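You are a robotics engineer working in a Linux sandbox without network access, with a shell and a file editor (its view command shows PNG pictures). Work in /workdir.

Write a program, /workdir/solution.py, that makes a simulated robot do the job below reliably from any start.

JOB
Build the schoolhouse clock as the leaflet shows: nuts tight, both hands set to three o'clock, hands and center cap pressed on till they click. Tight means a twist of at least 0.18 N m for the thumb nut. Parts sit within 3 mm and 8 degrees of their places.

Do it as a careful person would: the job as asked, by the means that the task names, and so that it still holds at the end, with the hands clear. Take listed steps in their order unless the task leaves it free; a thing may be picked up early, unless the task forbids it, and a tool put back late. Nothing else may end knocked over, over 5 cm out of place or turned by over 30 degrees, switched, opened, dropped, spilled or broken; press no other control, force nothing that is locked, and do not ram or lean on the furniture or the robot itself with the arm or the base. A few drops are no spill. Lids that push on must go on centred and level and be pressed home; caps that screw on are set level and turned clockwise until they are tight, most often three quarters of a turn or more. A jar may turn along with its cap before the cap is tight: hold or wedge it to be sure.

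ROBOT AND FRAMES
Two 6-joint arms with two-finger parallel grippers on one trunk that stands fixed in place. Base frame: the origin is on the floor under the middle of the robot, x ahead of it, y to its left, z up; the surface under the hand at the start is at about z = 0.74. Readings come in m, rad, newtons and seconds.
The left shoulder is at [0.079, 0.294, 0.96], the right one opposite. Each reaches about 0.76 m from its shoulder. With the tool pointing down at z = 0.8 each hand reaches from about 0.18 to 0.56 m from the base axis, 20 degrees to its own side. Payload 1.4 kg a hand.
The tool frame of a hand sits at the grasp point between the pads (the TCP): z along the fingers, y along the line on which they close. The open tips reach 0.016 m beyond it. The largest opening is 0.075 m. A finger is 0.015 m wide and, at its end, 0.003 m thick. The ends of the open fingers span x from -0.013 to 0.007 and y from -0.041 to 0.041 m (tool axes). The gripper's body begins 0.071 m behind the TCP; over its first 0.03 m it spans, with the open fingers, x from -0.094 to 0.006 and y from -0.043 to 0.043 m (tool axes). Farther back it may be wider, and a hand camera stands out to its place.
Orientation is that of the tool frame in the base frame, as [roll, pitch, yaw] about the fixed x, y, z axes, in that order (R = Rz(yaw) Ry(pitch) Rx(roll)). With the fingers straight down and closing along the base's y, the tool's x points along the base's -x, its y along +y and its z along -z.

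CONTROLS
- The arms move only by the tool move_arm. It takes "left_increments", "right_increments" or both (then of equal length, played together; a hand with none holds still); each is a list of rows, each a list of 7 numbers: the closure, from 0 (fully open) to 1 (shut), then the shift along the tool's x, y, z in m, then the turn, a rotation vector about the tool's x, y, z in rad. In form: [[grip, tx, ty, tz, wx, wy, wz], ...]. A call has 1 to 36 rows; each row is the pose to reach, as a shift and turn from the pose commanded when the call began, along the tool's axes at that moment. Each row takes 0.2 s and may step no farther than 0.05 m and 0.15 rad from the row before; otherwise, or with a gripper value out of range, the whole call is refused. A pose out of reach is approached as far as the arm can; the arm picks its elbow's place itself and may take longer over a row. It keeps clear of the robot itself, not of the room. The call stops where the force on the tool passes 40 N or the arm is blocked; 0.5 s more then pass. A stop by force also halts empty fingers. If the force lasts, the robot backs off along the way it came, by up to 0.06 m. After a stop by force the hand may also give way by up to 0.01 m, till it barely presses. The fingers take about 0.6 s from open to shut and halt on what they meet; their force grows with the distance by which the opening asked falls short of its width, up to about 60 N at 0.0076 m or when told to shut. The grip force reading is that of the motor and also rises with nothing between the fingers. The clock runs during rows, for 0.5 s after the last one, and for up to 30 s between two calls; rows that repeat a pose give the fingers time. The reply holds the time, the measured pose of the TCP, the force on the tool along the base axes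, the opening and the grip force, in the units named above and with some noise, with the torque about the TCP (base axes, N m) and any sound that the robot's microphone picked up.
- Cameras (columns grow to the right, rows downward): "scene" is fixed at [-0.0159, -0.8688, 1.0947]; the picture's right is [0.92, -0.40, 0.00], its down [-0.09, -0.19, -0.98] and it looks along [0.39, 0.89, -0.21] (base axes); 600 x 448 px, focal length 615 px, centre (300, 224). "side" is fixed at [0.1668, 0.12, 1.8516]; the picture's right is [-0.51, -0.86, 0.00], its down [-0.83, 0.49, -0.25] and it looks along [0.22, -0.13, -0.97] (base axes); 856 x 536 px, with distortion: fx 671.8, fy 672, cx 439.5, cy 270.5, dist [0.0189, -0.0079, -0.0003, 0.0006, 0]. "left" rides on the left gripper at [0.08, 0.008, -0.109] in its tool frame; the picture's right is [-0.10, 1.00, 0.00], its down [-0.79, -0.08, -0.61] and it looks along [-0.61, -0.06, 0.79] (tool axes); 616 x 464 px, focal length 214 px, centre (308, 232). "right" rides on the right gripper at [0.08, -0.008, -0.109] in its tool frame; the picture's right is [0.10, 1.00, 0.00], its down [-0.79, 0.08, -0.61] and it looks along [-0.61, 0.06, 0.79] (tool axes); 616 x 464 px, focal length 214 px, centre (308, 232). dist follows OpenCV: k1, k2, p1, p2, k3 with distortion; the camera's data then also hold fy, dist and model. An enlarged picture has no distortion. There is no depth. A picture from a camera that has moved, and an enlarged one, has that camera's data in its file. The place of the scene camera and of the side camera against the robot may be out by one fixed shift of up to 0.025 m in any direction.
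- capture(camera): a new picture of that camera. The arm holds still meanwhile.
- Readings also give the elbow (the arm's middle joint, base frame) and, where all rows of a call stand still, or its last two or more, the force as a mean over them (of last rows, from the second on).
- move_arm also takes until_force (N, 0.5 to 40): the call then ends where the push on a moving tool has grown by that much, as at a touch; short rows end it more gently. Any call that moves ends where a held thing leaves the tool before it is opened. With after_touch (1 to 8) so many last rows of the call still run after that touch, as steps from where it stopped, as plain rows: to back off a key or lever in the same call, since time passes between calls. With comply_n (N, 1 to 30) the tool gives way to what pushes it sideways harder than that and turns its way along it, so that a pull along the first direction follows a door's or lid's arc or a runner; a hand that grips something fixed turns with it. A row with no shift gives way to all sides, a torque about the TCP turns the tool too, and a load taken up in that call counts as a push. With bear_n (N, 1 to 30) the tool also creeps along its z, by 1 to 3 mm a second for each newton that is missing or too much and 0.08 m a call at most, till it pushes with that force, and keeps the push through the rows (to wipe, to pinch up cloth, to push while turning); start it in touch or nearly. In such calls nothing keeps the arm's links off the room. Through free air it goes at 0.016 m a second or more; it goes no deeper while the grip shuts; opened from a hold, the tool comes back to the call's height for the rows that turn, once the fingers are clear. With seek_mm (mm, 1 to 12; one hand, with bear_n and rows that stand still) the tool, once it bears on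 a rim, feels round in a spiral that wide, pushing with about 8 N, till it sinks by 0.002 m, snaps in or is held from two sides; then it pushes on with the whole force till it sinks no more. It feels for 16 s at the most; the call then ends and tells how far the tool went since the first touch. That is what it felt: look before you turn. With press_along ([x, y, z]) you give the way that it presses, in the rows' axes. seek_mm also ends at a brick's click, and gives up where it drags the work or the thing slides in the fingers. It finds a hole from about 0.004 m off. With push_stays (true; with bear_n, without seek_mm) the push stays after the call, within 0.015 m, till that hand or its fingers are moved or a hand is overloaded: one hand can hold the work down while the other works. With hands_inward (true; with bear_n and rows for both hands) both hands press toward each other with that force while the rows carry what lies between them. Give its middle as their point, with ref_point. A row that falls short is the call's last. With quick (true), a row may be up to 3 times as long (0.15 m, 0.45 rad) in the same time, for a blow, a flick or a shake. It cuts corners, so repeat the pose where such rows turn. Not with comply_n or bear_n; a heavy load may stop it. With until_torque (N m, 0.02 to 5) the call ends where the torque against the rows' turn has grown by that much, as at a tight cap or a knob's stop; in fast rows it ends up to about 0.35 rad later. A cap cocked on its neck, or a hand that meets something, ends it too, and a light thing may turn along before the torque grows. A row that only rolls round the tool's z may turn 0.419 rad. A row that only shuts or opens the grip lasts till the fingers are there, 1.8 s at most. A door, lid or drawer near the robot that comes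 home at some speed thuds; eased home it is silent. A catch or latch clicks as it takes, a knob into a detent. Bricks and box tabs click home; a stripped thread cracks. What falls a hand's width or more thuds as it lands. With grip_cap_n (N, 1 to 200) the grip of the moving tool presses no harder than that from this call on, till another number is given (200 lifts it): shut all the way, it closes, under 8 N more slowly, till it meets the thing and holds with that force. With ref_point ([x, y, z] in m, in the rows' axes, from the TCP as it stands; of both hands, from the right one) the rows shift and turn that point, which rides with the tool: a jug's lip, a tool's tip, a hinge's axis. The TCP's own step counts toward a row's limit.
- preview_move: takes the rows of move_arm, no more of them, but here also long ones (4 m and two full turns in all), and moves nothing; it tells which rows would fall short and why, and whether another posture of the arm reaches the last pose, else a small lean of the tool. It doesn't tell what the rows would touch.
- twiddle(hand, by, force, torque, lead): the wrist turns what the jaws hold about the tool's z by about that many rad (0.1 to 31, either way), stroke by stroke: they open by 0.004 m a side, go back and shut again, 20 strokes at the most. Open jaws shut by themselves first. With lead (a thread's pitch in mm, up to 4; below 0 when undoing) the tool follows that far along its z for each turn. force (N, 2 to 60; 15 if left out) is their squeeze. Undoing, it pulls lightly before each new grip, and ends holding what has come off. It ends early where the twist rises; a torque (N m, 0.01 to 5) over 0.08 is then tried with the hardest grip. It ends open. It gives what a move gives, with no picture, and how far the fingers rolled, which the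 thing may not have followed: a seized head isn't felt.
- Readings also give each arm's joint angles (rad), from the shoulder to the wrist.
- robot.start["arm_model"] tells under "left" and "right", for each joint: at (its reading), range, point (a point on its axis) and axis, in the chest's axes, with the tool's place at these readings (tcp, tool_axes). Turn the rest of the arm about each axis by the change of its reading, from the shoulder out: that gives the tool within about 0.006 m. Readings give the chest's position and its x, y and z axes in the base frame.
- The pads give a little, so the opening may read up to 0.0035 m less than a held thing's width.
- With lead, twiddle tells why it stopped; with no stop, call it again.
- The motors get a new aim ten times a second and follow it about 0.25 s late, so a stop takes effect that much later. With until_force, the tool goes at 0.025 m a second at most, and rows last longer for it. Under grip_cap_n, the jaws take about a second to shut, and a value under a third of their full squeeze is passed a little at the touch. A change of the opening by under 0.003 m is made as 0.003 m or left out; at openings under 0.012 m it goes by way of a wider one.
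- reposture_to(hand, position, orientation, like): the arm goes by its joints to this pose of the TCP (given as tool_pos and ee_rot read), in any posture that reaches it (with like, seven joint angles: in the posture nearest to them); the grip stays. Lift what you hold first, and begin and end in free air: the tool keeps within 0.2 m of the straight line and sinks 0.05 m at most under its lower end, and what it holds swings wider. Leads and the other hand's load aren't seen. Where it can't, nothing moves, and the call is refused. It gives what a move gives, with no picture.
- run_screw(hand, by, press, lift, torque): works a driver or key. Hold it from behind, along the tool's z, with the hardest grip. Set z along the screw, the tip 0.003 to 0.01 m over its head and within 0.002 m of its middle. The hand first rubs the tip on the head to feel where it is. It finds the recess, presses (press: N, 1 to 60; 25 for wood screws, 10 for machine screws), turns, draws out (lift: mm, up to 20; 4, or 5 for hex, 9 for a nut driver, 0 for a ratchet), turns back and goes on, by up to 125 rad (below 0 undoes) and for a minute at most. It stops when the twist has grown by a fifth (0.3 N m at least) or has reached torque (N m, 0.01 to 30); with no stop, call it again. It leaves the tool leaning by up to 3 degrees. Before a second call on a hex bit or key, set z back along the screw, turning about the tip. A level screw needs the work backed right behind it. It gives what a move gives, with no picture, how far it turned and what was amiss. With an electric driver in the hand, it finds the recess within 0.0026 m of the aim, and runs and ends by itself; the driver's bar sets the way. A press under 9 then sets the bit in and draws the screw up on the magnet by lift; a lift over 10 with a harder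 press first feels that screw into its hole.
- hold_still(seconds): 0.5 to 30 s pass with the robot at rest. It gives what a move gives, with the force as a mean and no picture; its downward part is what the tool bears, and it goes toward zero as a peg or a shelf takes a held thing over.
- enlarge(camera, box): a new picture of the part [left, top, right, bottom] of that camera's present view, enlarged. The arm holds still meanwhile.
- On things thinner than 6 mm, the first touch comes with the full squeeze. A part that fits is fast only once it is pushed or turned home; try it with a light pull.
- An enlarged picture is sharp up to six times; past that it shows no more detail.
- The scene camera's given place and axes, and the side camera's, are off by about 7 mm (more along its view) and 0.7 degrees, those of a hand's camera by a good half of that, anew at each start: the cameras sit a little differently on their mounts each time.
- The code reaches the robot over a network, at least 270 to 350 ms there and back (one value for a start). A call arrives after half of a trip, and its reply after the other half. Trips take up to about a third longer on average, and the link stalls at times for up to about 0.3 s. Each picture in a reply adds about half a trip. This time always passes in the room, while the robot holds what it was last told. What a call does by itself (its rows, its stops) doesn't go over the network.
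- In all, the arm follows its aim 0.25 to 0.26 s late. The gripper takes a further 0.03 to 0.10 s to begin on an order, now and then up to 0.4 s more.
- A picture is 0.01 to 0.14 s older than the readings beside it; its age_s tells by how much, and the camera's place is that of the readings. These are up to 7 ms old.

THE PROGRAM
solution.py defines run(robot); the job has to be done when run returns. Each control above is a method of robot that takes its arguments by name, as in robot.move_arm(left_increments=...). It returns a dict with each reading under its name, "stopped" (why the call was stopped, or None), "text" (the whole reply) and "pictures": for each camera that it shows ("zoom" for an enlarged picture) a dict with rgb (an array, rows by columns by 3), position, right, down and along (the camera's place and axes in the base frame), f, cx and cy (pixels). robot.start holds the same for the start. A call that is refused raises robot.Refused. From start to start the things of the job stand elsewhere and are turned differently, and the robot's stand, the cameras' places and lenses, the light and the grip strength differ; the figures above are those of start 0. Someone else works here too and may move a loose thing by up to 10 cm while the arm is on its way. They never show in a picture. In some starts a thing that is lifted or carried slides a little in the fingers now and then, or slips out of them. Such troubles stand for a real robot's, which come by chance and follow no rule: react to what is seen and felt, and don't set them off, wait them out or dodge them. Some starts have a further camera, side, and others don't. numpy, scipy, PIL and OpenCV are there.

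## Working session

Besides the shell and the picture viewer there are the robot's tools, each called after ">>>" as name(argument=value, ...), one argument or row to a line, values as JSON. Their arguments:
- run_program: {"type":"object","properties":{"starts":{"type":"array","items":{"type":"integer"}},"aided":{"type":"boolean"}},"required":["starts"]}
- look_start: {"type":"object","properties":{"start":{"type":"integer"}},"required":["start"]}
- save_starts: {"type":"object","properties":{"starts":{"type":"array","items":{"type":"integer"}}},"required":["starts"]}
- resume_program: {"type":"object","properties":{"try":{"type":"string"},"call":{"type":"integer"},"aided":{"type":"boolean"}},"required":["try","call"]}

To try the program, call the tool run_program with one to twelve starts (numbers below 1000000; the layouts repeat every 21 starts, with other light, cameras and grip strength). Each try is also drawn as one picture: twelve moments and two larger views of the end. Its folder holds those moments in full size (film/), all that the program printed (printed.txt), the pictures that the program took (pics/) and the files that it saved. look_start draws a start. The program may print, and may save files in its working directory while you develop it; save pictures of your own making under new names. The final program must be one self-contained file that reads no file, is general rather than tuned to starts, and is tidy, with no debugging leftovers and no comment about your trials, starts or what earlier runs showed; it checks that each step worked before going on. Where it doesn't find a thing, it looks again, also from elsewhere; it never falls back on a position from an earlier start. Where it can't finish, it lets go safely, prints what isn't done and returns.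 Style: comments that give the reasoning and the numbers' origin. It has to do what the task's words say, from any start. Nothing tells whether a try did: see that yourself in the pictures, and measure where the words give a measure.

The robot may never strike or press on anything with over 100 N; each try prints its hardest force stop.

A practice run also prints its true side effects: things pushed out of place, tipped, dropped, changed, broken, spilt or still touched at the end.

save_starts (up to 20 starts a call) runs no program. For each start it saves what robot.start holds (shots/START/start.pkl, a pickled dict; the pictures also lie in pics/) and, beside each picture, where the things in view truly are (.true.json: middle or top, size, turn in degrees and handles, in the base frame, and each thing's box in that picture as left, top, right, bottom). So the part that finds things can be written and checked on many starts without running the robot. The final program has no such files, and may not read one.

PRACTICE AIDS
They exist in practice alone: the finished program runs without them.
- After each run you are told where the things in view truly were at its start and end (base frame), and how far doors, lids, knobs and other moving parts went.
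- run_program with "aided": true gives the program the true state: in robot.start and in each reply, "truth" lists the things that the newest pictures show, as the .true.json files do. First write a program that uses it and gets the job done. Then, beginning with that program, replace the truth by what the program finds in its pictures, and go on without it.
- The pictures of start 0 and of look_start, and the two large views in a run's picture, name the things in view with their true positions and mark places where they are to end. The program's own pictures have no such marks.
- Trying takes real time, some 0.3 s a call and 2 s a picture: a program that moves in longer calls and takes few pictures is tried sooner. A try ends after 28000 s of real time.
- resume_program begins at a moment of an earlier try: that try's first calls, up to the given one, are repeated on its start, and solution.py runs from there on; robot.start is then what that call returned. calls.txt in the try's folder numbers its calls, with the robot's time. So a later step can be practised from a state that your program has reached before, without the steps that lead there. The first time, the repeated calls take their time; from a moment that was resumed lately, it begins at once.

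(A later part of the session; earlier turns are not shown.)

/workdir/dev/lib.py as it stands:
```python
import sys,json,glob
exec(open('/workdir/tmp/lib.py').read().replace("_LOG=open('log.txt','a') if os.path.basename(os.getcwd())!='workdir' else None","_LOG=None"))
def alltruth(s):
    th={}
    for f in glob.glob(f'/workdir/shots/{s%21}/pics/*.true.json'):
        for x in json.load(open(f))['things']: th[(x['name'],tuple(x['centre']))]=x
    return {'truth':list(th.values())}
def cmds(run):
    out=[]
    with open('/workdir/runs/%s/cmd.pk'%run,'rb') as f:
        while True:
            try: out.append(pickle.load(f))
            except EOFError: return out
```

>>> run_program(
  starts=[26,28,29,30,31,32,34,35,36,37,38,39],
)

```text
start 26: the program ran to its end; ended at 108 s after 63 calls; force stops 0; side effects: none; picture: runs/037_start26/film.png
truly, at the start (base frame, m): clock back middle [0.496, -0.114, 0.77], turned -135.0 degrees; minute gear middle [0.345, -0.042, 0.763], turned 151.0 degrees; double gear middle [0.435, -0.241, 0.747], turned 24.0 degrees; hour gear middle [0.418, 0.053, 0.755], turned 48.0 degrees; clock dial middle [0.658, 0.007, 0.746], turned 137.0 degrees; thumb nut middle [0.453, -0.372, 0.745], turned 106.0 degrees; thumb nut middle [0.407, -0.023, 0.745], turned 130.0 degrees; thumb nut middle [0.536, -0.253, 0.745], turned -157.0 degrees; short hour hand middle [0.283, -0.091, 0.744], turned 15.0 degrees; long minute hand middle [0.493, 0.113, 0.744], turned -122.0 degrees; center cap middle [0.37, -0.32, 0.745], turned 28.0 degrees; red bead middle [0.269, -0.363, 0.748], turned -135.0 degrees; yellow bead middle [0.223, -0.316, 0.748], turned -135.0 degrees; red bead middle [0.223, -0.409, 0.748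], turned -135.0 degrees; blue bead middle [0.176, -0.269, 0.748], turned -135.0 degrees; blue bead middle [0.176, -0.363, 0.748], turned -135.0 degrees
truly, at the end (base frame, m): clock back middle [0.496, -0.114, 0.77], turned -135.0 degrees; minute gear middle [0.345, -0.042, 0.763], turned 151.0 degrees; double gear middle [0.435, -0.241, 0.747], turned 24.0 degrees; hour gear middle [0.418, 0.053, 0.755], turned 48.0 degrees; clock dial middle [0.658, 0.007, 0.746], turned 137.0 degrees; thumb nut middle [0.453, -0.372, 0.745], turned 106.0 degrees; thumb nut middle [0.407, -0.023, 0.745], turned 130.0 degrees; thumb nut middle [0.536, -0.253, 0.745], turned -157.0 degrees; short hour hand middle [0.283, -0.091, 0.744], turned 15.0 degrees; long minute hand middle [0.493, 0.113, 0.744], turned -122.0 degrees; center cap middle [0.37, -0.32, 0.745], turned 28.0 degrees; yellow bead middle [0.223, -0.316, 0.748], turned -135.0 degrees; blue bead middle [0.176, -0.269, 0.748], turned -135.0 degrees; red bead middle [0.269, -0.363, 0.748], turned -135.0 degrees; blue bead middle [0.176, -0.363, 0.748], turned -135.0 degrees; red bead middle [0.223, -0.409, 0.748], turned -135.0 degrees

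start 28: the program ran to its end; ended at 102 s after 64 calls; force stops 0; side effects: none; picture: runs/037_start28/film.png
truly, at the start (base frame, m): clock back middle [0.561, -0.078, 0.77], turned 34.0 degrees; minute gear middle [0.385, 0.041, 0.763], turned 28.0 degrees; double gear middle [0.498, -0.396, 0.747], turned -150.0 degrees; hour gear middle [0.533, -0.261, 0.755], turned -154.0 degrees; clock dial middle [0.721, 0.076, 0.746], turned -140.0 degrees; thumb nut middle [0.358, -0.154, 0.745], turned 107.0 degrees; thumb nut middle [0.324, -0.077, 0.745], turned -169.0 degrees; thumb nut middle [0.467, -0.172, 0.745], turned -65.0 degrees; short hour hand middle [0.417, -0.21, 0.744], turned 46.0 degrees; long minute hand middle [0.578, 0.158, 0.744], turned -170.0 degrees; center cap middle [0.462, 0.086, 0.745], turned 29.0 degrees; blue bead middle [0.247, -0.199, 0.748], turned -135.0 degrees; yellow bead middle [0.293, -0.245, 0.748], turned -135.0 degrees; yellow bead middle [0.2, -0.245, 0.748], turned -135.0 degrees; blue bead middle [0.247, -0.292, 0.748], turned -135.0 degrees; red bead middle [0.34, -0.292, 0.748], turned -135.0 degrees
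truly, at the end (base frame, m): clock back middle [0.561, -0.078, 0.77], turned 34.0 degrees; minute gear middle [0.385, 0.041, 0.763], turned 28.0 degrees; double gear middle [0.498, -0.396, 0.747], turned -150.0 degrees; hour gear middle [0.533, -0.261, 0.755], turned -154.0 degrees; clock dial middle [0.721, 0.076, 0.746], turned -140.0 degrees; thumb nut middle [0.358, -0.154, 0.745], turned 107.0 degrees; thumb nut middle [0.324, -0.077, 0.745], turned -169.0 degrees; thumb nut middle [0.467, -0.172, 0.745], turned -65.0 degrees; short hour hand middle [0.417, -0.21, 0.744], turned 46.0 degrees; long minute hand middle [0.578, 0.158, 0.744], turned -170.0 degrees; center cap middle [0.462, 0.086, 0.745], turned 29.0 degrees; blue bead middle [0.247, -0.292, 0.748], turned -135.0 degrees; green bead middle [0.2, -0.339, 0.748], turned -135.0 degrees; yellow bead middle [0.2, -0.245, 0.748], turned -135.0 degrees; red bead middle [0.153, -0.292, 0.748], turned -135.0 degrees; red bead middle [0.293, -0.339, 0.748], turned -135.0 degrees

start 29: the program ran to its end; ended at 104 s after 61 calls; force stops 0; side effects: none; picture: runs/037_start29/film.png
truly, at the start (base frame, m): clock back middle [0.473, 0.123, 0.77], turned -94.0 degrees; minute gear middle [0.456, -0.119, 0.763], turned 2.0 degrees; double gear middle [0.623, 0.166, 0.747], turned 69.0 degrees; hour gear middle [0.601, -0.149, 0.755], turned -177.0 degrees; clock dial middle [0.521, 0.35, 0.746], turned 49.0 degrees; thumb nut middle [0.301, -0.137, 0.745], turned -146.0 degrees; thumb nut middle [0.484, -0.05, 0.745], turned -46.0 degrees; thumb nut middle [0.33, 0.092, 0.745], turned -74.0 degrees; short hour hand middle [0.344, 0.297, 0.744], turned -53.0 degrees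; long minute hand middle [0.338, 0.394, 0.744], turned 52.0 degrees; center cap middle [0.386, -0.052, 0.745], turned -133.0 degrees; red bead middle [0.365, -0.348, 0.748], turned -90.0 degrees; top bar middle [0.35, -0.5, 0.748], turned -90.0 degrees; yellow bead middle [0.365, -0.282, 0.748], turned -90.0 degrees; green bead middle [0.431, -0.348, 0.748], turned -90.0 degrees; middle beam middle [0.415, -0.5, 0.746], turned -90.0 degrees
truly, at the end (base frame, m): clock back middle [0.473, 0.123, 0.77], turned -94.0 degrees; minute gear middle [0.456, -0.119, 0.763], turned 2.0 degrees; double gear middle [0.623, 0.166, 0.747], turned 69.0 degrees; hour gear middle [0.601, -0.149, 0.755], turned -177.0 degrees; clock dial middle [0.521, 0.35, 0.746], turned 49.0 degrees; thumb nut middle [0.301, -0.137, 0.745], turned -146.0 degrees; thumb nut middle [0.484, -0.05, 0.745], turned -46.0 degrees; thumb nut middle [0.33, 0.092, 0.745], turned -74.0 degrees; short hour hand middle [0.344, 0.297, 0.744], turned -53.0 degrees; long minute hand middle [0.338, 0.394, 0.744], turned 52.0 degrees; center cap middle [0.386, -0.052, 0.745], turned -133.0 degrees; yellow bead middle [0.365, -0.282, 0.748], turned -90.0 degrees; red bead middle [0.365, -0.348, 0.748], turned -90.0 degrees; blue bead middle [0.365, -0.216, 0.748], turned -90.0 degrees; blue bead middle [0.431, -0.282, 0.748], turned -90.0 degrees; green bead middle [0.431, -0.348, 0.748], turned -90.0 degrees

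start 30: the program ran to its end; ended at 104 s after 60 calls; force stops 0; side effects: none; picture: runs/037_start30/film.png
truly, at the start (base frame, m): clock back middle [0.353, 0.117, 0.77], turned 86.0 degrees; minute gear middle [0.475, -0.014, 0.763], turned -121.0 degrees; double gear middle [0.581, 0.095, 0.747], turned 78.0 degrees; hour gear middle [0.378, -0.125, 0.755], turned -176.0 degrees; clock dial middle [0.501, 0.335, 0.746], turned -74.0 degrees; thumb nut middle [0.477, -0.092, 0.745], turned -38.0 degrees; thumb nut middle [0.513, 0.068, 0.745], turned -1.0 degrees; thumb nut middle [0.297, -0.065, 0.745], turned 179.0 degrees; short hour hand middle [0.389, -0.026, 0.744], turned 90.0 degrees; long minute hand middle [0.3, 0.367, 0.744], turned 114.0 degrees; center cap middle [0.647, -0.156, 0.745], turned 45.0 degrees; top bar middle [0.3, -0.5, 0.748], turned -90.0 degrees; red bead middle [0.315, -0.348, 0.748], turned -90.0 degrees; middle beam middle [0.365, -0.5, 0.746], turned -90.0 degrees; green bead middle [0.381, -0.348, 0.748], turned -90.0 degrees; yellow bead middle [0.315, -0.282, 0.748], turned -90.0 degrees
truly, at the end (base frame, m): clock back middle [0.353, 0.117, 0.77], turned 86.0 degrees; minute gear middle [0.475, -0.014, 0.763], turned -121.0 degrees; double gear middle [0.581, 0.095, 0.747], turned 78.0 degrees; hour gear middle [0.378, -0.125, 0.755], turned -176.0 degrees; clock dial middle [0.501, 0.335, 0.746], turned -74.0 degrees; thumb nut middle [0.477, -0.092, 0.745], turned -38.0 degrees; thumb nut middle [0.513, 0.068, 0.745], turned -1.0 degrees; thumb nut middle [0.297, -0.065, 0.745], turned 179.0 degrees; short hour hand middle [0.389, -0.026, 0.744], turned 90.0 degrees; long minute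 hand middle [0.3, 0.367, 0.744], turned 114.0 degrees; center cap middle [0.647, -0.156, 0.745], turned 45.0 degrees; yellow bead middle [0.315, -0.282, 0.748], turned -90.0 degrees; red bead middle [0.315, -0.348, 0.748], turned -90.0 degrees; blue bead middle [0.315, -0.216, 0.748], turned -90.0 degrees; blue bead middle [0.381, -0.282, 0.748], turned -90.0 degrees; green bead middle [0.381, -0.348, 0.748], turned -90.0 degrees

start 31: the program ran to its end; ended at 112 s after 66 calls; force stops 0; side effects: none; picture: runs/037_start31/film.png
truly, at the start (base frame, m): clock back middle [0.401, 0.111, 0.77], turned 98.0 degrees; minute gear middle [0.608, -0.079, 0.763], turned 126.0 degrees; double gear middle [0.546, -0.052, 0.747], turned -68.0 degrees; hour gear middle [0.565, 0.123, 0.755], turned -109.0 degrees; clock dial middle [0.535, 0.329, 0.746], turned 1.0 degrees; thumb nut middle [0.306, -0.028, 0.745], turned 43.0 degrees; thumb nut middle [0.37, -0.036, 0.745], turned -17.0 degrees; thumb nut middle [0.345, -0.098, 0.745], turned -78.0 degrees; short hour hand middle [0.574, -0.191, 0.744], turned -104.0 degrees; long minute hand middle [0.35, 0.309, 0.744], turned -108.0 degrees; center cap middle [0.287, -0.203, 0.745], turned -6.0 degrees; top bar middle [0.35, -0.5, 0.748], turned -90.0 degrees; red bead middle [0.365, -0.348, 0.748], turned -90.0 degrees; middle beam middle [0.415, -0.5, 0.746], turned -90.0 degrees; green bead middle [0.431, -0.348, 0.748], turned -90.0 degrees; yellow bead middle [0.365, -0.282, 0.748], turned -90.0 degrees
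truly, at the end (base frame, m): clock back middle [0.401, 0.111, 0.77], turned 98.0 degrees; minute gear middle [0.608, -0.079, 0.763], turned 126.0 degrees; double gear middle [0.546, -0.052, 0.747], turned -68.0 degrees; hour gear middle [0.565, 0.123, 0.755], turned -109.0 degrees; clock dial middle [0.535, 0.329, 0.746], turned 1.0 degrees; thumb nut middle [0.306, -0.028, 0.745], turned 43.0 degrees; thumb nut middle [0.37, -0.036, 0.745], turned -17.0 degrees; thumb nut middle [0.345, -0.098, 0.745], turned -78.0 degrees; short hour hand middle [0.574, -0.191, 0.744], turned -104.0 degrees; long minute hand middle [0.35, 0.309, 0.744], turned -108.0 degrees; center cap middle [0.287, -0.203, 0.745], turned -6.0 degrees; yellow bead middle [0.365, -0.282, 0.748], turned -90.0 degrees; red bead middle [0.365, -0.348, 0.748], turned -90.0 degrees; blue bead middle [0.365, -0.216, 0.748], turned -90.0 degrees; blue bead middle [0.431, -0.282, 0.748], turned -90.0 degrees; green bead middle [0.431, -0.348, 0.748], turned -90.0 degrees

start 32: the program ran to its end; ended at 103 s after 63 calls; force stops 0; side effects: none; picture: runs/037_start32/film.png
truly, at the start (base frame, m): clock back middle [0.481, 0.128, 0.77], turned -89.0 degrees; minute gear middle [0.629, 0.147, 0.763], turned -14.0 degrees; double gear middle [0.321, 0.067, 0.747], turned -120.0 degrees; hour gear middle [0.523, -0.116, 0.755], turned 3.0 degrees; clock dial middle [0.458, 0.314, 0.746], turned -93.0 degrees; thumb nut middle [0.347, 0.137, 0.745], turned 110.0 degrees; thumb nut middle [0.579, -0.028, 0.745], turned 37.0 degrees; thumb nut middle [0.334, 0.188, 0.745], turned -60.0 degrees; short hour hand middle [0.626, -0.136, 0.744], turned -30.0 degrees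; long minute hand middle [0.305, 0.254, 0.744], turned -79.0 degrees; center cap middle [0.328, -0.015, 0.745], turned -68.0 degrees; blue bead middle [0.365, -0.216, 0.748], turned -90.0 degrees; yellow bead middle [0.431, -0.216, 0.748], turned -90.0 degrees; yellow bead middle [0.365, -0.282, 0.748], turned -90.0 degrees; red bead middle [0.497, -0.216, 0.748], turned -90.0 degrees; blue bead middle [0.431, -0.282, 0.748], turned -90.0 degrees
truly, at the end (base frame, m): clock back middle [0.481, 0.128, 0.77], turned -89.0 degrees; minute gear middle [0.629, 0.147, 0.763], turned -14.0 degrees; double gear middle [0.321, 0.067, 0.747], turned -120.0 degrees; hour gear middle [0.523, -0.116, 0.755], turned 3.0 degrees; clock dial middle [0.458, 0.314, 0.746], turned -93.0 degrees; thumb nut middle [0.347, 0.137, 0.745], turned 110.0 degrees; thumb nut middle [0.579, -0.028, 0.745], turned 37.0 degrees; thumb nut middle [0.334, 0.188, 0.745], turned -60.0 degrees; short hour hand middle [0.626, -0.136, 0.744], turned -30.0 degrees; long minute hand middle [0.305, 0.254, 0.744], turned -79.0 degrees; center cap middle [0.328, -0.015, 0.745], turned -68.0 degrees; yellow bead middle [0.365, -0.282, 0.748], turned -90.0 degrees; red bead middle [0.365, -0.348, 0.748], turned -90.0 degrees; blue bead middle [0.365, -0.216, 0.748], turned -90.0 degrees; blue bead middle [0.431, -0.282, 0.748], turned -90.0 degrees; green bead middle [0.431, -0.348, 0.748], turned -90.0 degrees

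start 34: the program ran to its end; ended at 110 s after 63 calls; force stops 0; side effects: none; picture: runs/037_start34/film.png
truly, at the start (base frame, m): clock back middle [0.595, 0.168, 0.77], turned -176.0 degrees; minute gear middle [0.469, 0.137, 0.763], turned 10.0 degrees; double gear middle [0.391, -0.084, 0.747], turned 13.0 degrees; hour gear middle [0.565, -0.01, 0.755], turned -177.0 degrees; clock dial middle [0.557, 0.41, 0.746], turned -31.0 degrees; thumb nut middle [0.362, 0.051, 0.745], turned 135.0 degrees; thumb nut middle [0.52, -0.117, 0.745], turned -99.0 degrees; thumb nut middle [0.393, 0.117, 0.745], turned -116.0 degrees; short hour hand middle [0.479, 0.026, 0.744], turned 161.0 degrees; long minute hand middle [0.358, 0.345, 0.744], turned -58.0 degrees; center cap middle [0.377, -0.021, 0.745], turned -121.0 degrees; top bar middle [0.4, -0.45, 0.748], turned -90.0 degrees; middle beam middle [0.465, -0.45, 0.746], turned -90.0 degrees; red bead middle [0.415, -0.298, 0.748], turned -90.0 degrees; green bead middle [0.481, -0.298, 0.748], turned -90.0 degrees; yellow bead middle [0.415, -0.232, 0.748], turned -90.0 degrees
truly, at the end (base frame, m): clock back middle [0.595, 0.168, 0.77], turned -176.0 degrees; minute gear middle [0.469, 0.137, 0.763], turned 10.0 degrees; double gear middle [0.391, -0.084, 0.747], turned 13.0 degrees; hour gear middle [0.565, -0.01, 0.755], turned -177.0 degrees; clock dial middle [0.557, 0.41, 0.746], turned -31.0 degrees; thumb nut middle [0.362, 0.051, 0.745], turned 135.0 degrees; thumb nut middle [0.52, -0.117, 0.745], turned -99.0 degrees; thumb nut middle [0.393, 0.117, 0.745], turned -116.0 degrees; short hour hand middle [0.479, 0.026, 0.744], turned 161.0 degrees; long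 minute hand middle [0.358, 0.345, 0.744], turned -58.0 degrees; center cap middle [0.377, -0.021, 0.745], turned -121.0 degrees; red bead middle [0.415, -0.298, 0.748], turned -90.0 degrees; yellow bead middle [0.415, -0.232, 0.748], turned -90.0 degrees; top bar middle [0.4, -0.45, 0.748], turned -90.0 degrees; blue bead middle [0.415, -0.166, 0.748], turned -90.0 degrees; green bead middle [0.481, -0.298, 0.748], turned -90.0 degrees

start 35: the program ran to its end; ended at 101 s after 60 calls; force stops 0; side effects: none; picture: runs/037_start35/film.png
truly, at the start (base frame, m): clock back middle [0.483, 0.055, 0.77], turned -89.0 degrees; minute gear middle [0.281, 0.19, 0.763], turned 178.0 degrees; double gear middle [0.335, 0.063, 0.747], turned -150.0 degrees; hour gear middle [0.319, -0.135, 0.755], turned 89.0 degrees; clock dial middle [0.514, 0.244, 0.746], turned -92.0 degrees; thumb nut middle [0.41, -0.097, 0.745], turned 136.0 degrees; thumb nut middle [0.493, -0.099, 0.745], turned 49.0 degrees; thumb nut middle [0.596, -0.064, 0.745], turned 0.0 degrees; short hour hand middle [0.56, -0.12, 0.744], turned -34.0 degrees; long minute hand middle [0.343, 0.221, 0.744], turned 93.0 degrees; center cap middle [0.578, -0.2, 0.745], turned -7.0 degrees; top bar middle [0.35, -0.55, 0.748], turned -90.0 degrees; red bead middle [0.365, -0.398, 0.748], turned -90.0 degrees; yellow bead middle [0.365, -0.332, 0.748], turned -90.0 degrees; middle beam middle [0.415, -0.55, 0.746], turned -90.0 degrees; green bead middle [0.431, -0.398, 0.748], turned -90.0 degrees
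truly, at the end (base frame, m): clock back middle [0.483, 0.055, 0.77], turned -89.0 degrees; minute gear middle [0.281, 0.19, 0.763], turned 178.0 degrees; double gear middle [0.335, 0.063, 0.747], turned -150.0 degrees; hour gear middle [0.319, -0.135, 0.755], turned 89.0 degrees; clock dial middle [0.514, 0.244, 0.746], turned -92.0 degrees; thumb nut middle [0.41, -0.097, 0.745], turned 136.0 degrees; thumb nut middle [0.493, -0.099, 0.745], turned 49.0 degrees; thumb nut middle [0.596, -0.064, 0.745], turned 0.0 degrees; short hour hand middle [0.56, -0.12, 0.744], turned -34.0 degrees; long minute hand middle [0.343, 0.221, 0.744], turned 93.0 degrees; center cap middle [0.578, -0.2, 0.745], turned -7.0 degrees; blue bead middle [0.365, -0.266, 0.748], turned -90.0 degrees; yellow bead middle [0.365, -0.332, 0.748], turned -90.0 degrees; red bead middle [0.365, -0.398, 0.748], turned -90.0 degrees; yellow bead middle [0.431, -0.266, 0.748], turned -90.0 degrees; blue bead middle [0.431, -0.332, 0.748], turned -90.0 degrees

start 36: the program ran to its end; ended at 105 s after 69 calls; force stops 0; side effects: none; picture: runs/037_start36/film.png
truly, at the start (base frame, m): clock back middle [0.478, 0.026, 0.77], turned -7.0 degrees; minute gear middle [0.509, -0.113, 0.763], turned -145.0 degrees; double gear middle [0.628, 0.06, 0.747], turned 83.0 degrees; hour gear middle [0.597, -0.127, 0.755], turned -23.0 degrees; clock dial middle [0.427, 0.242, 0.746], turned 96.0 degrees; thumb nut middle [0.421, -0.134, 0.745], turned 26.0 degrees; thumb nut middle [0.664, -0.181, 0.745], turned 94.0 degrees; thumb nut middle [0.341, 0.02, 0.745], turned 116.0 degrees; short hour hand middle [0.501, -0.193, 0.744], turned 48.0 degrees; long minute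 hand middle [0.334, -0.057, 0.744], turned 156.0 degrees; center cap middle [0.44, -0.236, 0.745], turned 84.0 degrees; blue bead middle [0.415, -0.316, 0.748], turned -90.0 degrees; yellow bead middle [0.481, -0.316, 0.748], turned -90.0 degrees; yellow bead middle [0.415, -0.382, 0.748], turned -90.0 degrees; blue bead middle [0.481, -0.382, 0.748], turned -90.0 degrees; red bead middle [0.547, -0.316, 0.748], turned -90.0 degrees
truly, at the end (base frame, m): clock back middle [0.478, 0.026, 0.77], turned -7.0 degrees; minute gear middle [0.509, -0.113, 0.763], turned -145.0 degrees; double gear middle [0.628, 0.06, 0.747], turned 83.0 degrees; hour gear middle [0.597, -0.127, 0.755], turned -23.0 degrees; clock dial middle [0.427, 0.242, 0.746], turned 96.0 degrees; thumb nut middle [0.421, -0.134, 0.745], turned 26.0 degrees; thumb nut middle [0.664, -0.181, 0.745], turned 94.0 degrees; thumb nut middle [0.341, 0.02, 0.745], turned 116.0 degrees; short hour hand middle [0.501, -0.193, 0.744], turned 48.0 degrees; long minute hand middle [0.334, -0.057, 0.744], turned 156.0 degrees; center cap middle [0.44, -0.236, 0.745], turned 84.0 degrees; blue bead middle [0.415, -0.316, 0.748], turned -90.0 degrees; yellow bead middle [0.415, -0.382, 0.748], turned -90.0 degrees; red bead middle [0.415, -0.448, 0.748], turned -90.0 degrees; yellow bead middle [0.481, -0.316, 0.748], turned -90.0 degrees; blue bead middle [0.481, -0.382, 0.748], turned -90.0 degrees

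start 37: the program ran to its end; ended at 99 s after 61 calls; force stops 0; side effects: none; picture: runs/037_start37/film.png
truly, at the start (base frame, m): clock back middle [0.555, 0.075, 0.77], turned -91.0 degrees; minute gear middle [0.477, -0.073, 0.763], turned 78.0 degrees; double gear middle [0.406, -0.122, 0.747], turned -123.0 degrees; hour gear middle [0.608, -0.157, 0.755], turned 116.0 degrees; clock dial middle [0.553, 0.271, 0.746], turned 177.0 degrees; thumb nut middle [0.368, -0.189, 0.745], turned 171.0 degrees; thumb nut middle [0.632, -0.051, 0.745], turned 150.0 degrees; thumb nut middle [0.34, 0.007, 0.745], turned 113.0 degrees; short hour hand middle [0.36, 0.187, 0.744], turned -177.0 degrees; long minute hand middle [0.415, 0.066, 0.744], turned -146.0 degrees; center cap middle [0.555, -0.059, 0.745], turned -80.0 degrees; red bead middle [0.415, -0.398, 0.748], turned -90.0 degrees; top bar middle [0.4, -0.55, 0.748], turned -90.0 degrees; yellow bead middle [0.415, -0.332, 0.748], turned -90.0 degrees; green bead middle [0.481, -0.398, 0.748], turned -90.0 degrees; middle beam middle [0.465, -0.55, 0.746], turned -90.0 degrees
truly, at the end (base frame, m): clock back middle [0.555, 0.075, 0.77], turned -91.0 degrees; minute gear middle [0.477, -0.073, 0.763], turned 78.0 degrees; double gear middle [0.406, -0.122, 0.747], turned -123.0 degrees; hour gear middle [0.608, -0.157, 0.755], turned 116.0 degrees; clock dial middle [0.553, 0.271, 0.746], turned 177.0 degrees; thumb nut middle [0.368, -0.189, 0.745], turned 171.0 degrees; thumb nut middle [0.632, -0.051, 0.745], turned 150.0 degrees; thumb nut middle [0.34, 0.007, 0.745], turned 113.0 degrees; short hour hand middle [0.36, 0.187, 0.744], turned -177.0 degrees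; long minute hand middle [0.415, 0.066, 0.744], turned -146.0 degrees; center cap middle [0.555, -0.059, 0.745], turned -80.0 degrees; yellow bead middle [0.415, -0.332, 0.748], turned -90.0 degrees; blue bead middle [0.415, -0.266, 0.748], turned -90.0 degrees; red bead middle [0.415, -0.398, 0.748], turned -90.0 degrees; blue bead middle [0.481, -0.332, 0.748], turned -90.0 degrees; yellow bead middle [0.481, -0.266, 0.748], turned -90.0 degrees

start 38: the program ran to its end; ended at 104 s after 62 calls; force stops 0; side effects: none; picture: runs/037_start38/film.png
truly, at the start (base frame, m): clock back middle [0.563, 0.087, 0.77], turned -90.0 degrees; minute gear middle [0.447, -0.118, 0.763], turned -179.0 degrees; double gear middle [0.507, -0.073, 0.747], turned -64.0 degrees; hour gear middle [0.696, -0.078, 0.755], turned -3.0 degrees; clock dial middle [0.569, 0.289, 0.746], turned 6.0 degrees; thumb nut middle [0.394, -0.025, 0.745], turned 66.0 degrees; thumb nut middle [0.678, -0.159, 0.745], turned -139.0 degrees; thumb nut middle [0.732, 0.001, 0.745], turned -130.0 degrees; short hour hand middle [0.407, 0.114, 0.744], turned 1.0 degrees; long minute hand middle [0.421, 0.371, 0.744], turned -121.0 degrees; center cap middle [0.484, -0.159, 0.745], turned 143.0 degrees; top bar middle [0.45, -0.5, 0.748], turned -90.0 degrees; middle beam middle [0.515, -0.5, 0.746], turned -90.0 degrees; red bead middle [0.465, -0.348, 0.748], turned -90.0 degrees; green bead middle [0.531, -0.348, 0.748], turned -90.0 degrees; yellow bead middle [0.465, -0.282, 0.748], turned -90.0 degrees
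truly, at the end (base frame, m): clock back middle [0.563, 0.087, 0.77], turned -90.0 degrees; minute gear middle [0.447, -0.118, 0.763], turned -179.0 degrees; double gear middle [0.507, -0.073, 0.747], turned -64.0 degrees; hour gear middle [0.696, -0.078, 0.755], turned -3.0 degrees; clock dial middle [0.569, 0.289, 0.746], turned 6.0 degrees; thumb nut middle [0.394, -0.025, 0.745], turned 66.0 degrees; thumb nut middle [0.678, -0.159, 0.745], turned -139.0 degrees; thumb nut middle [0.732, 0.001, 0.745], turned -130.0 degrees; short hour hand middle [0.407, 0.114, 0.744], turned 1.0 degrees; long minute hand middle [0.421, 0.371, 0.744], turned -121.0 degrees; center cap middle [0.484, -0.159, 0.745], turned 143.0 degrees; yellow bead middle [0.465, -0.282, 0.748], turned -90.0 degrees; red bead middle [0.465, -0.348, 0.748], turned -90.0 degrees; blue bead middle [0.465, -0.216, 0.748], turned -90.0 degrees; top bar middle [0.45, -0.5, 0.748], turned -90.0 degrees; blue bead middle [0.531, -0.282, 0.748], turned -90.0 degrees

start 39: the program ran to its end; ended at 110 s after 70 calls; force stops 0; side effects: none; picture: runs/037_start39/film.png
truly, at the start (base frame, m): clock back middle [0.531, 0.02, 0.77], turned -90.0 degrees; minute gear middle [0.713, -0.245, 0.763], turned 126.0 degrees; double gear middle [0.582, -0.19, 0.747], turned -169.0 degrees; hour gear middle [0.494, -0.152, 0.755], turned 152.0 degrees; clock dial middle [0.545, 0.232, 0.746], turned 100.0 degrees; thumb nut middle [0.496, -0.267, 0.745], turned -114.0 degrees; thumb nut middle [0.375, -0.258, 0.745], turned -12.0 degrees; thumb nut middle [0.408, 0.046, 0.745], turned 99.0 degrees; short hour hand middle [0.658, 0.021, 0.744], turned 91.0 degrees; long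 minute hand middle [0.354, -0.014, 0.744], turned -19.0 degrees; center cap middle [0.396, 0.114, 0.745], turned -164.0 degrees; red bead middle [0.415, -0.448, 0.748], turned -90.0 degrees; yellow bead middle [0.415, -0.382, 0.748], turned -90.0 degrees; top bar middle [0.4, -0.6, 0.748], turned -90.0 degrees; blue bead middle [0.415, -0.316, 0.748], turned -90.0 degrees; green bead middle [0.481, -0.448, 0.748], turned -90.0 degrees
truly, at the end (base frame, m): clock back middle [0.531, 0.02, 0.77], turned -90.0 degrees; minute gear middle [0.713, -0.245, 0.763], turned 126.0 degrees; double gear middle [0.582, -0.19, 0.747], turned -169.0 degrees; hour gear middle [0.494, -0.152, 0.755], turned 152.0 degrees; clock dial middle [0.545, 0.232, 0.746], turned 100.0 degrees; thumb nut middle [0.496, -0.267, 0.745], turned -114.0 degrees; thumb nut middle [0.375, -0.258, 0.745], turned -12.0 degrees; thumb nut middle [0.408, 0.046, 0.745], turned 99.0 degrees; short hour hand middle [0.658, 0.021, 0.744], turned 91.0 degrees; long minute hand middle [0.354, -0.014, 0.744], turned -19.0 degrees; center cap middle [0.396, 0.114, 0.745], turned -164.0 degrees; blue bead middle [0.415, -0.316, 0.748], turned -90.0 degrees; yellow bead middle [0.415, -0.382, 0.748], turned -90.0 degrees; red bead middle [0.415, -0.448, 0.748], turned -90.0 degrees; yellow bead middle [0.481, -0.316, 0.748], turned -90.0 degrees; blue bead middle [0.481, -0.382, 0.748], turned -90.0 degrees
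```

```bash
cd /workdir
python3 dev/dry.py runs/037*/cp-1.pkl 2>&1 | cut -c1-220
```

```text
037_start26 st(0.34,-0.10) c0.8 n0.35 f0.49 mg:R0> n:R0> hh:R0> B:R0> mg:R0 dg:R0 hg:R0 TROUBLE the dial cannot be reached 1s
037_start28 st(0.36,-0.09) c0.5 n0.37 f0.49 n:R0> n:R0> B:R6> mg:R0 dg:R0 hg:R0 TROUBLE the dial cannot be reached 1s
037_start29 st(0.36,0.09) c0.3 n0.37 f0.49 n:L0> B:L0> mg:R0 dg:L6 hg:R6 D:L2 n:L0 gap43 n:R0 gap36 TURN90 n:R0 gap38 hh:L0 mh:L0 c:L0 3s
037_start30 st(0.35,0.12) c0.1 n0.34 f0.51 B:L0> mg:L4 dg:L4 hg:R0 D:L0 
   !go-7 [13/33 room 13 need 20 ball load at [345. 124. 814.] d 13 ends 13 25 wall [-0.71  0.44]]
   n:R0 gap42 n:L0 gap39 n:R0> n:L0 gap38 hh:L0 mh:L0 c:R7> c:L0 4s
037_start31 st(0.35,0.10) c0.0 n0.35 f0.49 B:L0> mg:R6 dg:R4 hg:L4 D:L0 n:L0 gap40 n:R0 gap29 TURN119 n:L0 gap39 hh:R4> hh:L0 mh:L0 c:R0 3s
037_start32 st(0.36,-0.06) c0.5 n0.38 f0.47 dg:R0> c:R0> B:L0> mg:L7 dg:R0 hg:R0 D:L2 n:R0 gap36 TURN45 n:L0 gap41 n:R6> n:R0 gap34 hh:R6> hh:R0 mh:L0 c:R0 6s
037_start34 st(0.41,0.11) c1.4 n0.40 f0.54 mg:L0> n:L0> n:L0> hh:L4> B:L6> mg:L0 dg:L0 hg:R6 D:L2 n:L0 gap39 n:L0 gap22 TURN90 n:R0> n:L0 gap41 hh:L0> hh:L0 mh:L0 c:L0 5s
037_start35 st(0.36,0.04) c0.2 n0.40 f0.45 dg:L0> B:L0> mg:L0 dg:L0 hg:R0 D:L0 n:R0 gap29 TURN45 n:R0> n:L0 gap40 TURN59 n:R6> n:R0 gap39 hh:R4> hh:R0 mh:L0 c:R0 6s
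037_start36 st(0.40,0.03) c1.2 n0.43 f0.47 n:L0> mh:R0> B:L4> mg:R2 
   !go-11 [8/31 room 2 need 13 ball [ -9.  46. -85.] at [ 285.  334. 1079.] d 2 ends -10 25 wall [-0.7   0.36]]
   dg:L7 hg:R6 
   !go-12 [9/31 room 8 need 20 ball [ -9.  46. -85.] at [ 316.  329. 1069.] d 8 ends -10 20 wall [-0.7   0.36]]
   TROUBLE there is no clear way 1s
037_start37 st(0.41,0.06) c0.6 n0.42 f0.50 n:L0> mh:R4> B:L4> mg:R0 dg:R2 hg:R6 D:L2 n:L0 gap38 TURN-45 n:R0 gap43 n:R7> n:L0 gap37 hh:L0 mh:R0 c:R4> c:L0 5s
037_start38 st(0.45,-0.08) c3.5 n0.45 f0.55 mg:R0> dg:R2> n:R0> c:R0> B:L6> mg:R0 dg:R0 TROUBLE the hour gear cannot be reached 2s
037_start39 st(0.40,-0.09) c0.6 n0.40 f0.51 hg:R0> mh:L0> 
   !go-20 [12/19 room -1 need 19 ball [ -9.  46. -85.] at [ 312.  334. 1063.] d -1 ends 14 -13 wall [-0.69  0.36]]
   TROUBLE there is no clear way 1s
```

```bash
cd /workdir; wc -l src/*.py; ls runs | tail -30
```

```text
   143 src/a_base.py
   105 src/b_models.py
   243 src/c_vision.py
   230 src/d_arm.py
   136 src/e_sight.py
   139 src/f_room.py
   308 src/g_bench.py
   267 src/h_plan.py
   503 src/i_moves.py
   109 src/j_job.py
  2183 total
027_start12
028_start3
028_start4
029_start12
029_start3
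030_start12
030_start3
031_start12
032_start12
033_start12
034_start12
035_start12
036_start21
036_start22
036_start23
036_start24
036_start25
036_start27
037_start26
037_start28
037_start29
037_start30
037_start31
037_start32
037_start34
037_start35
037_start36
037_start37
037_start38
037_start39
```

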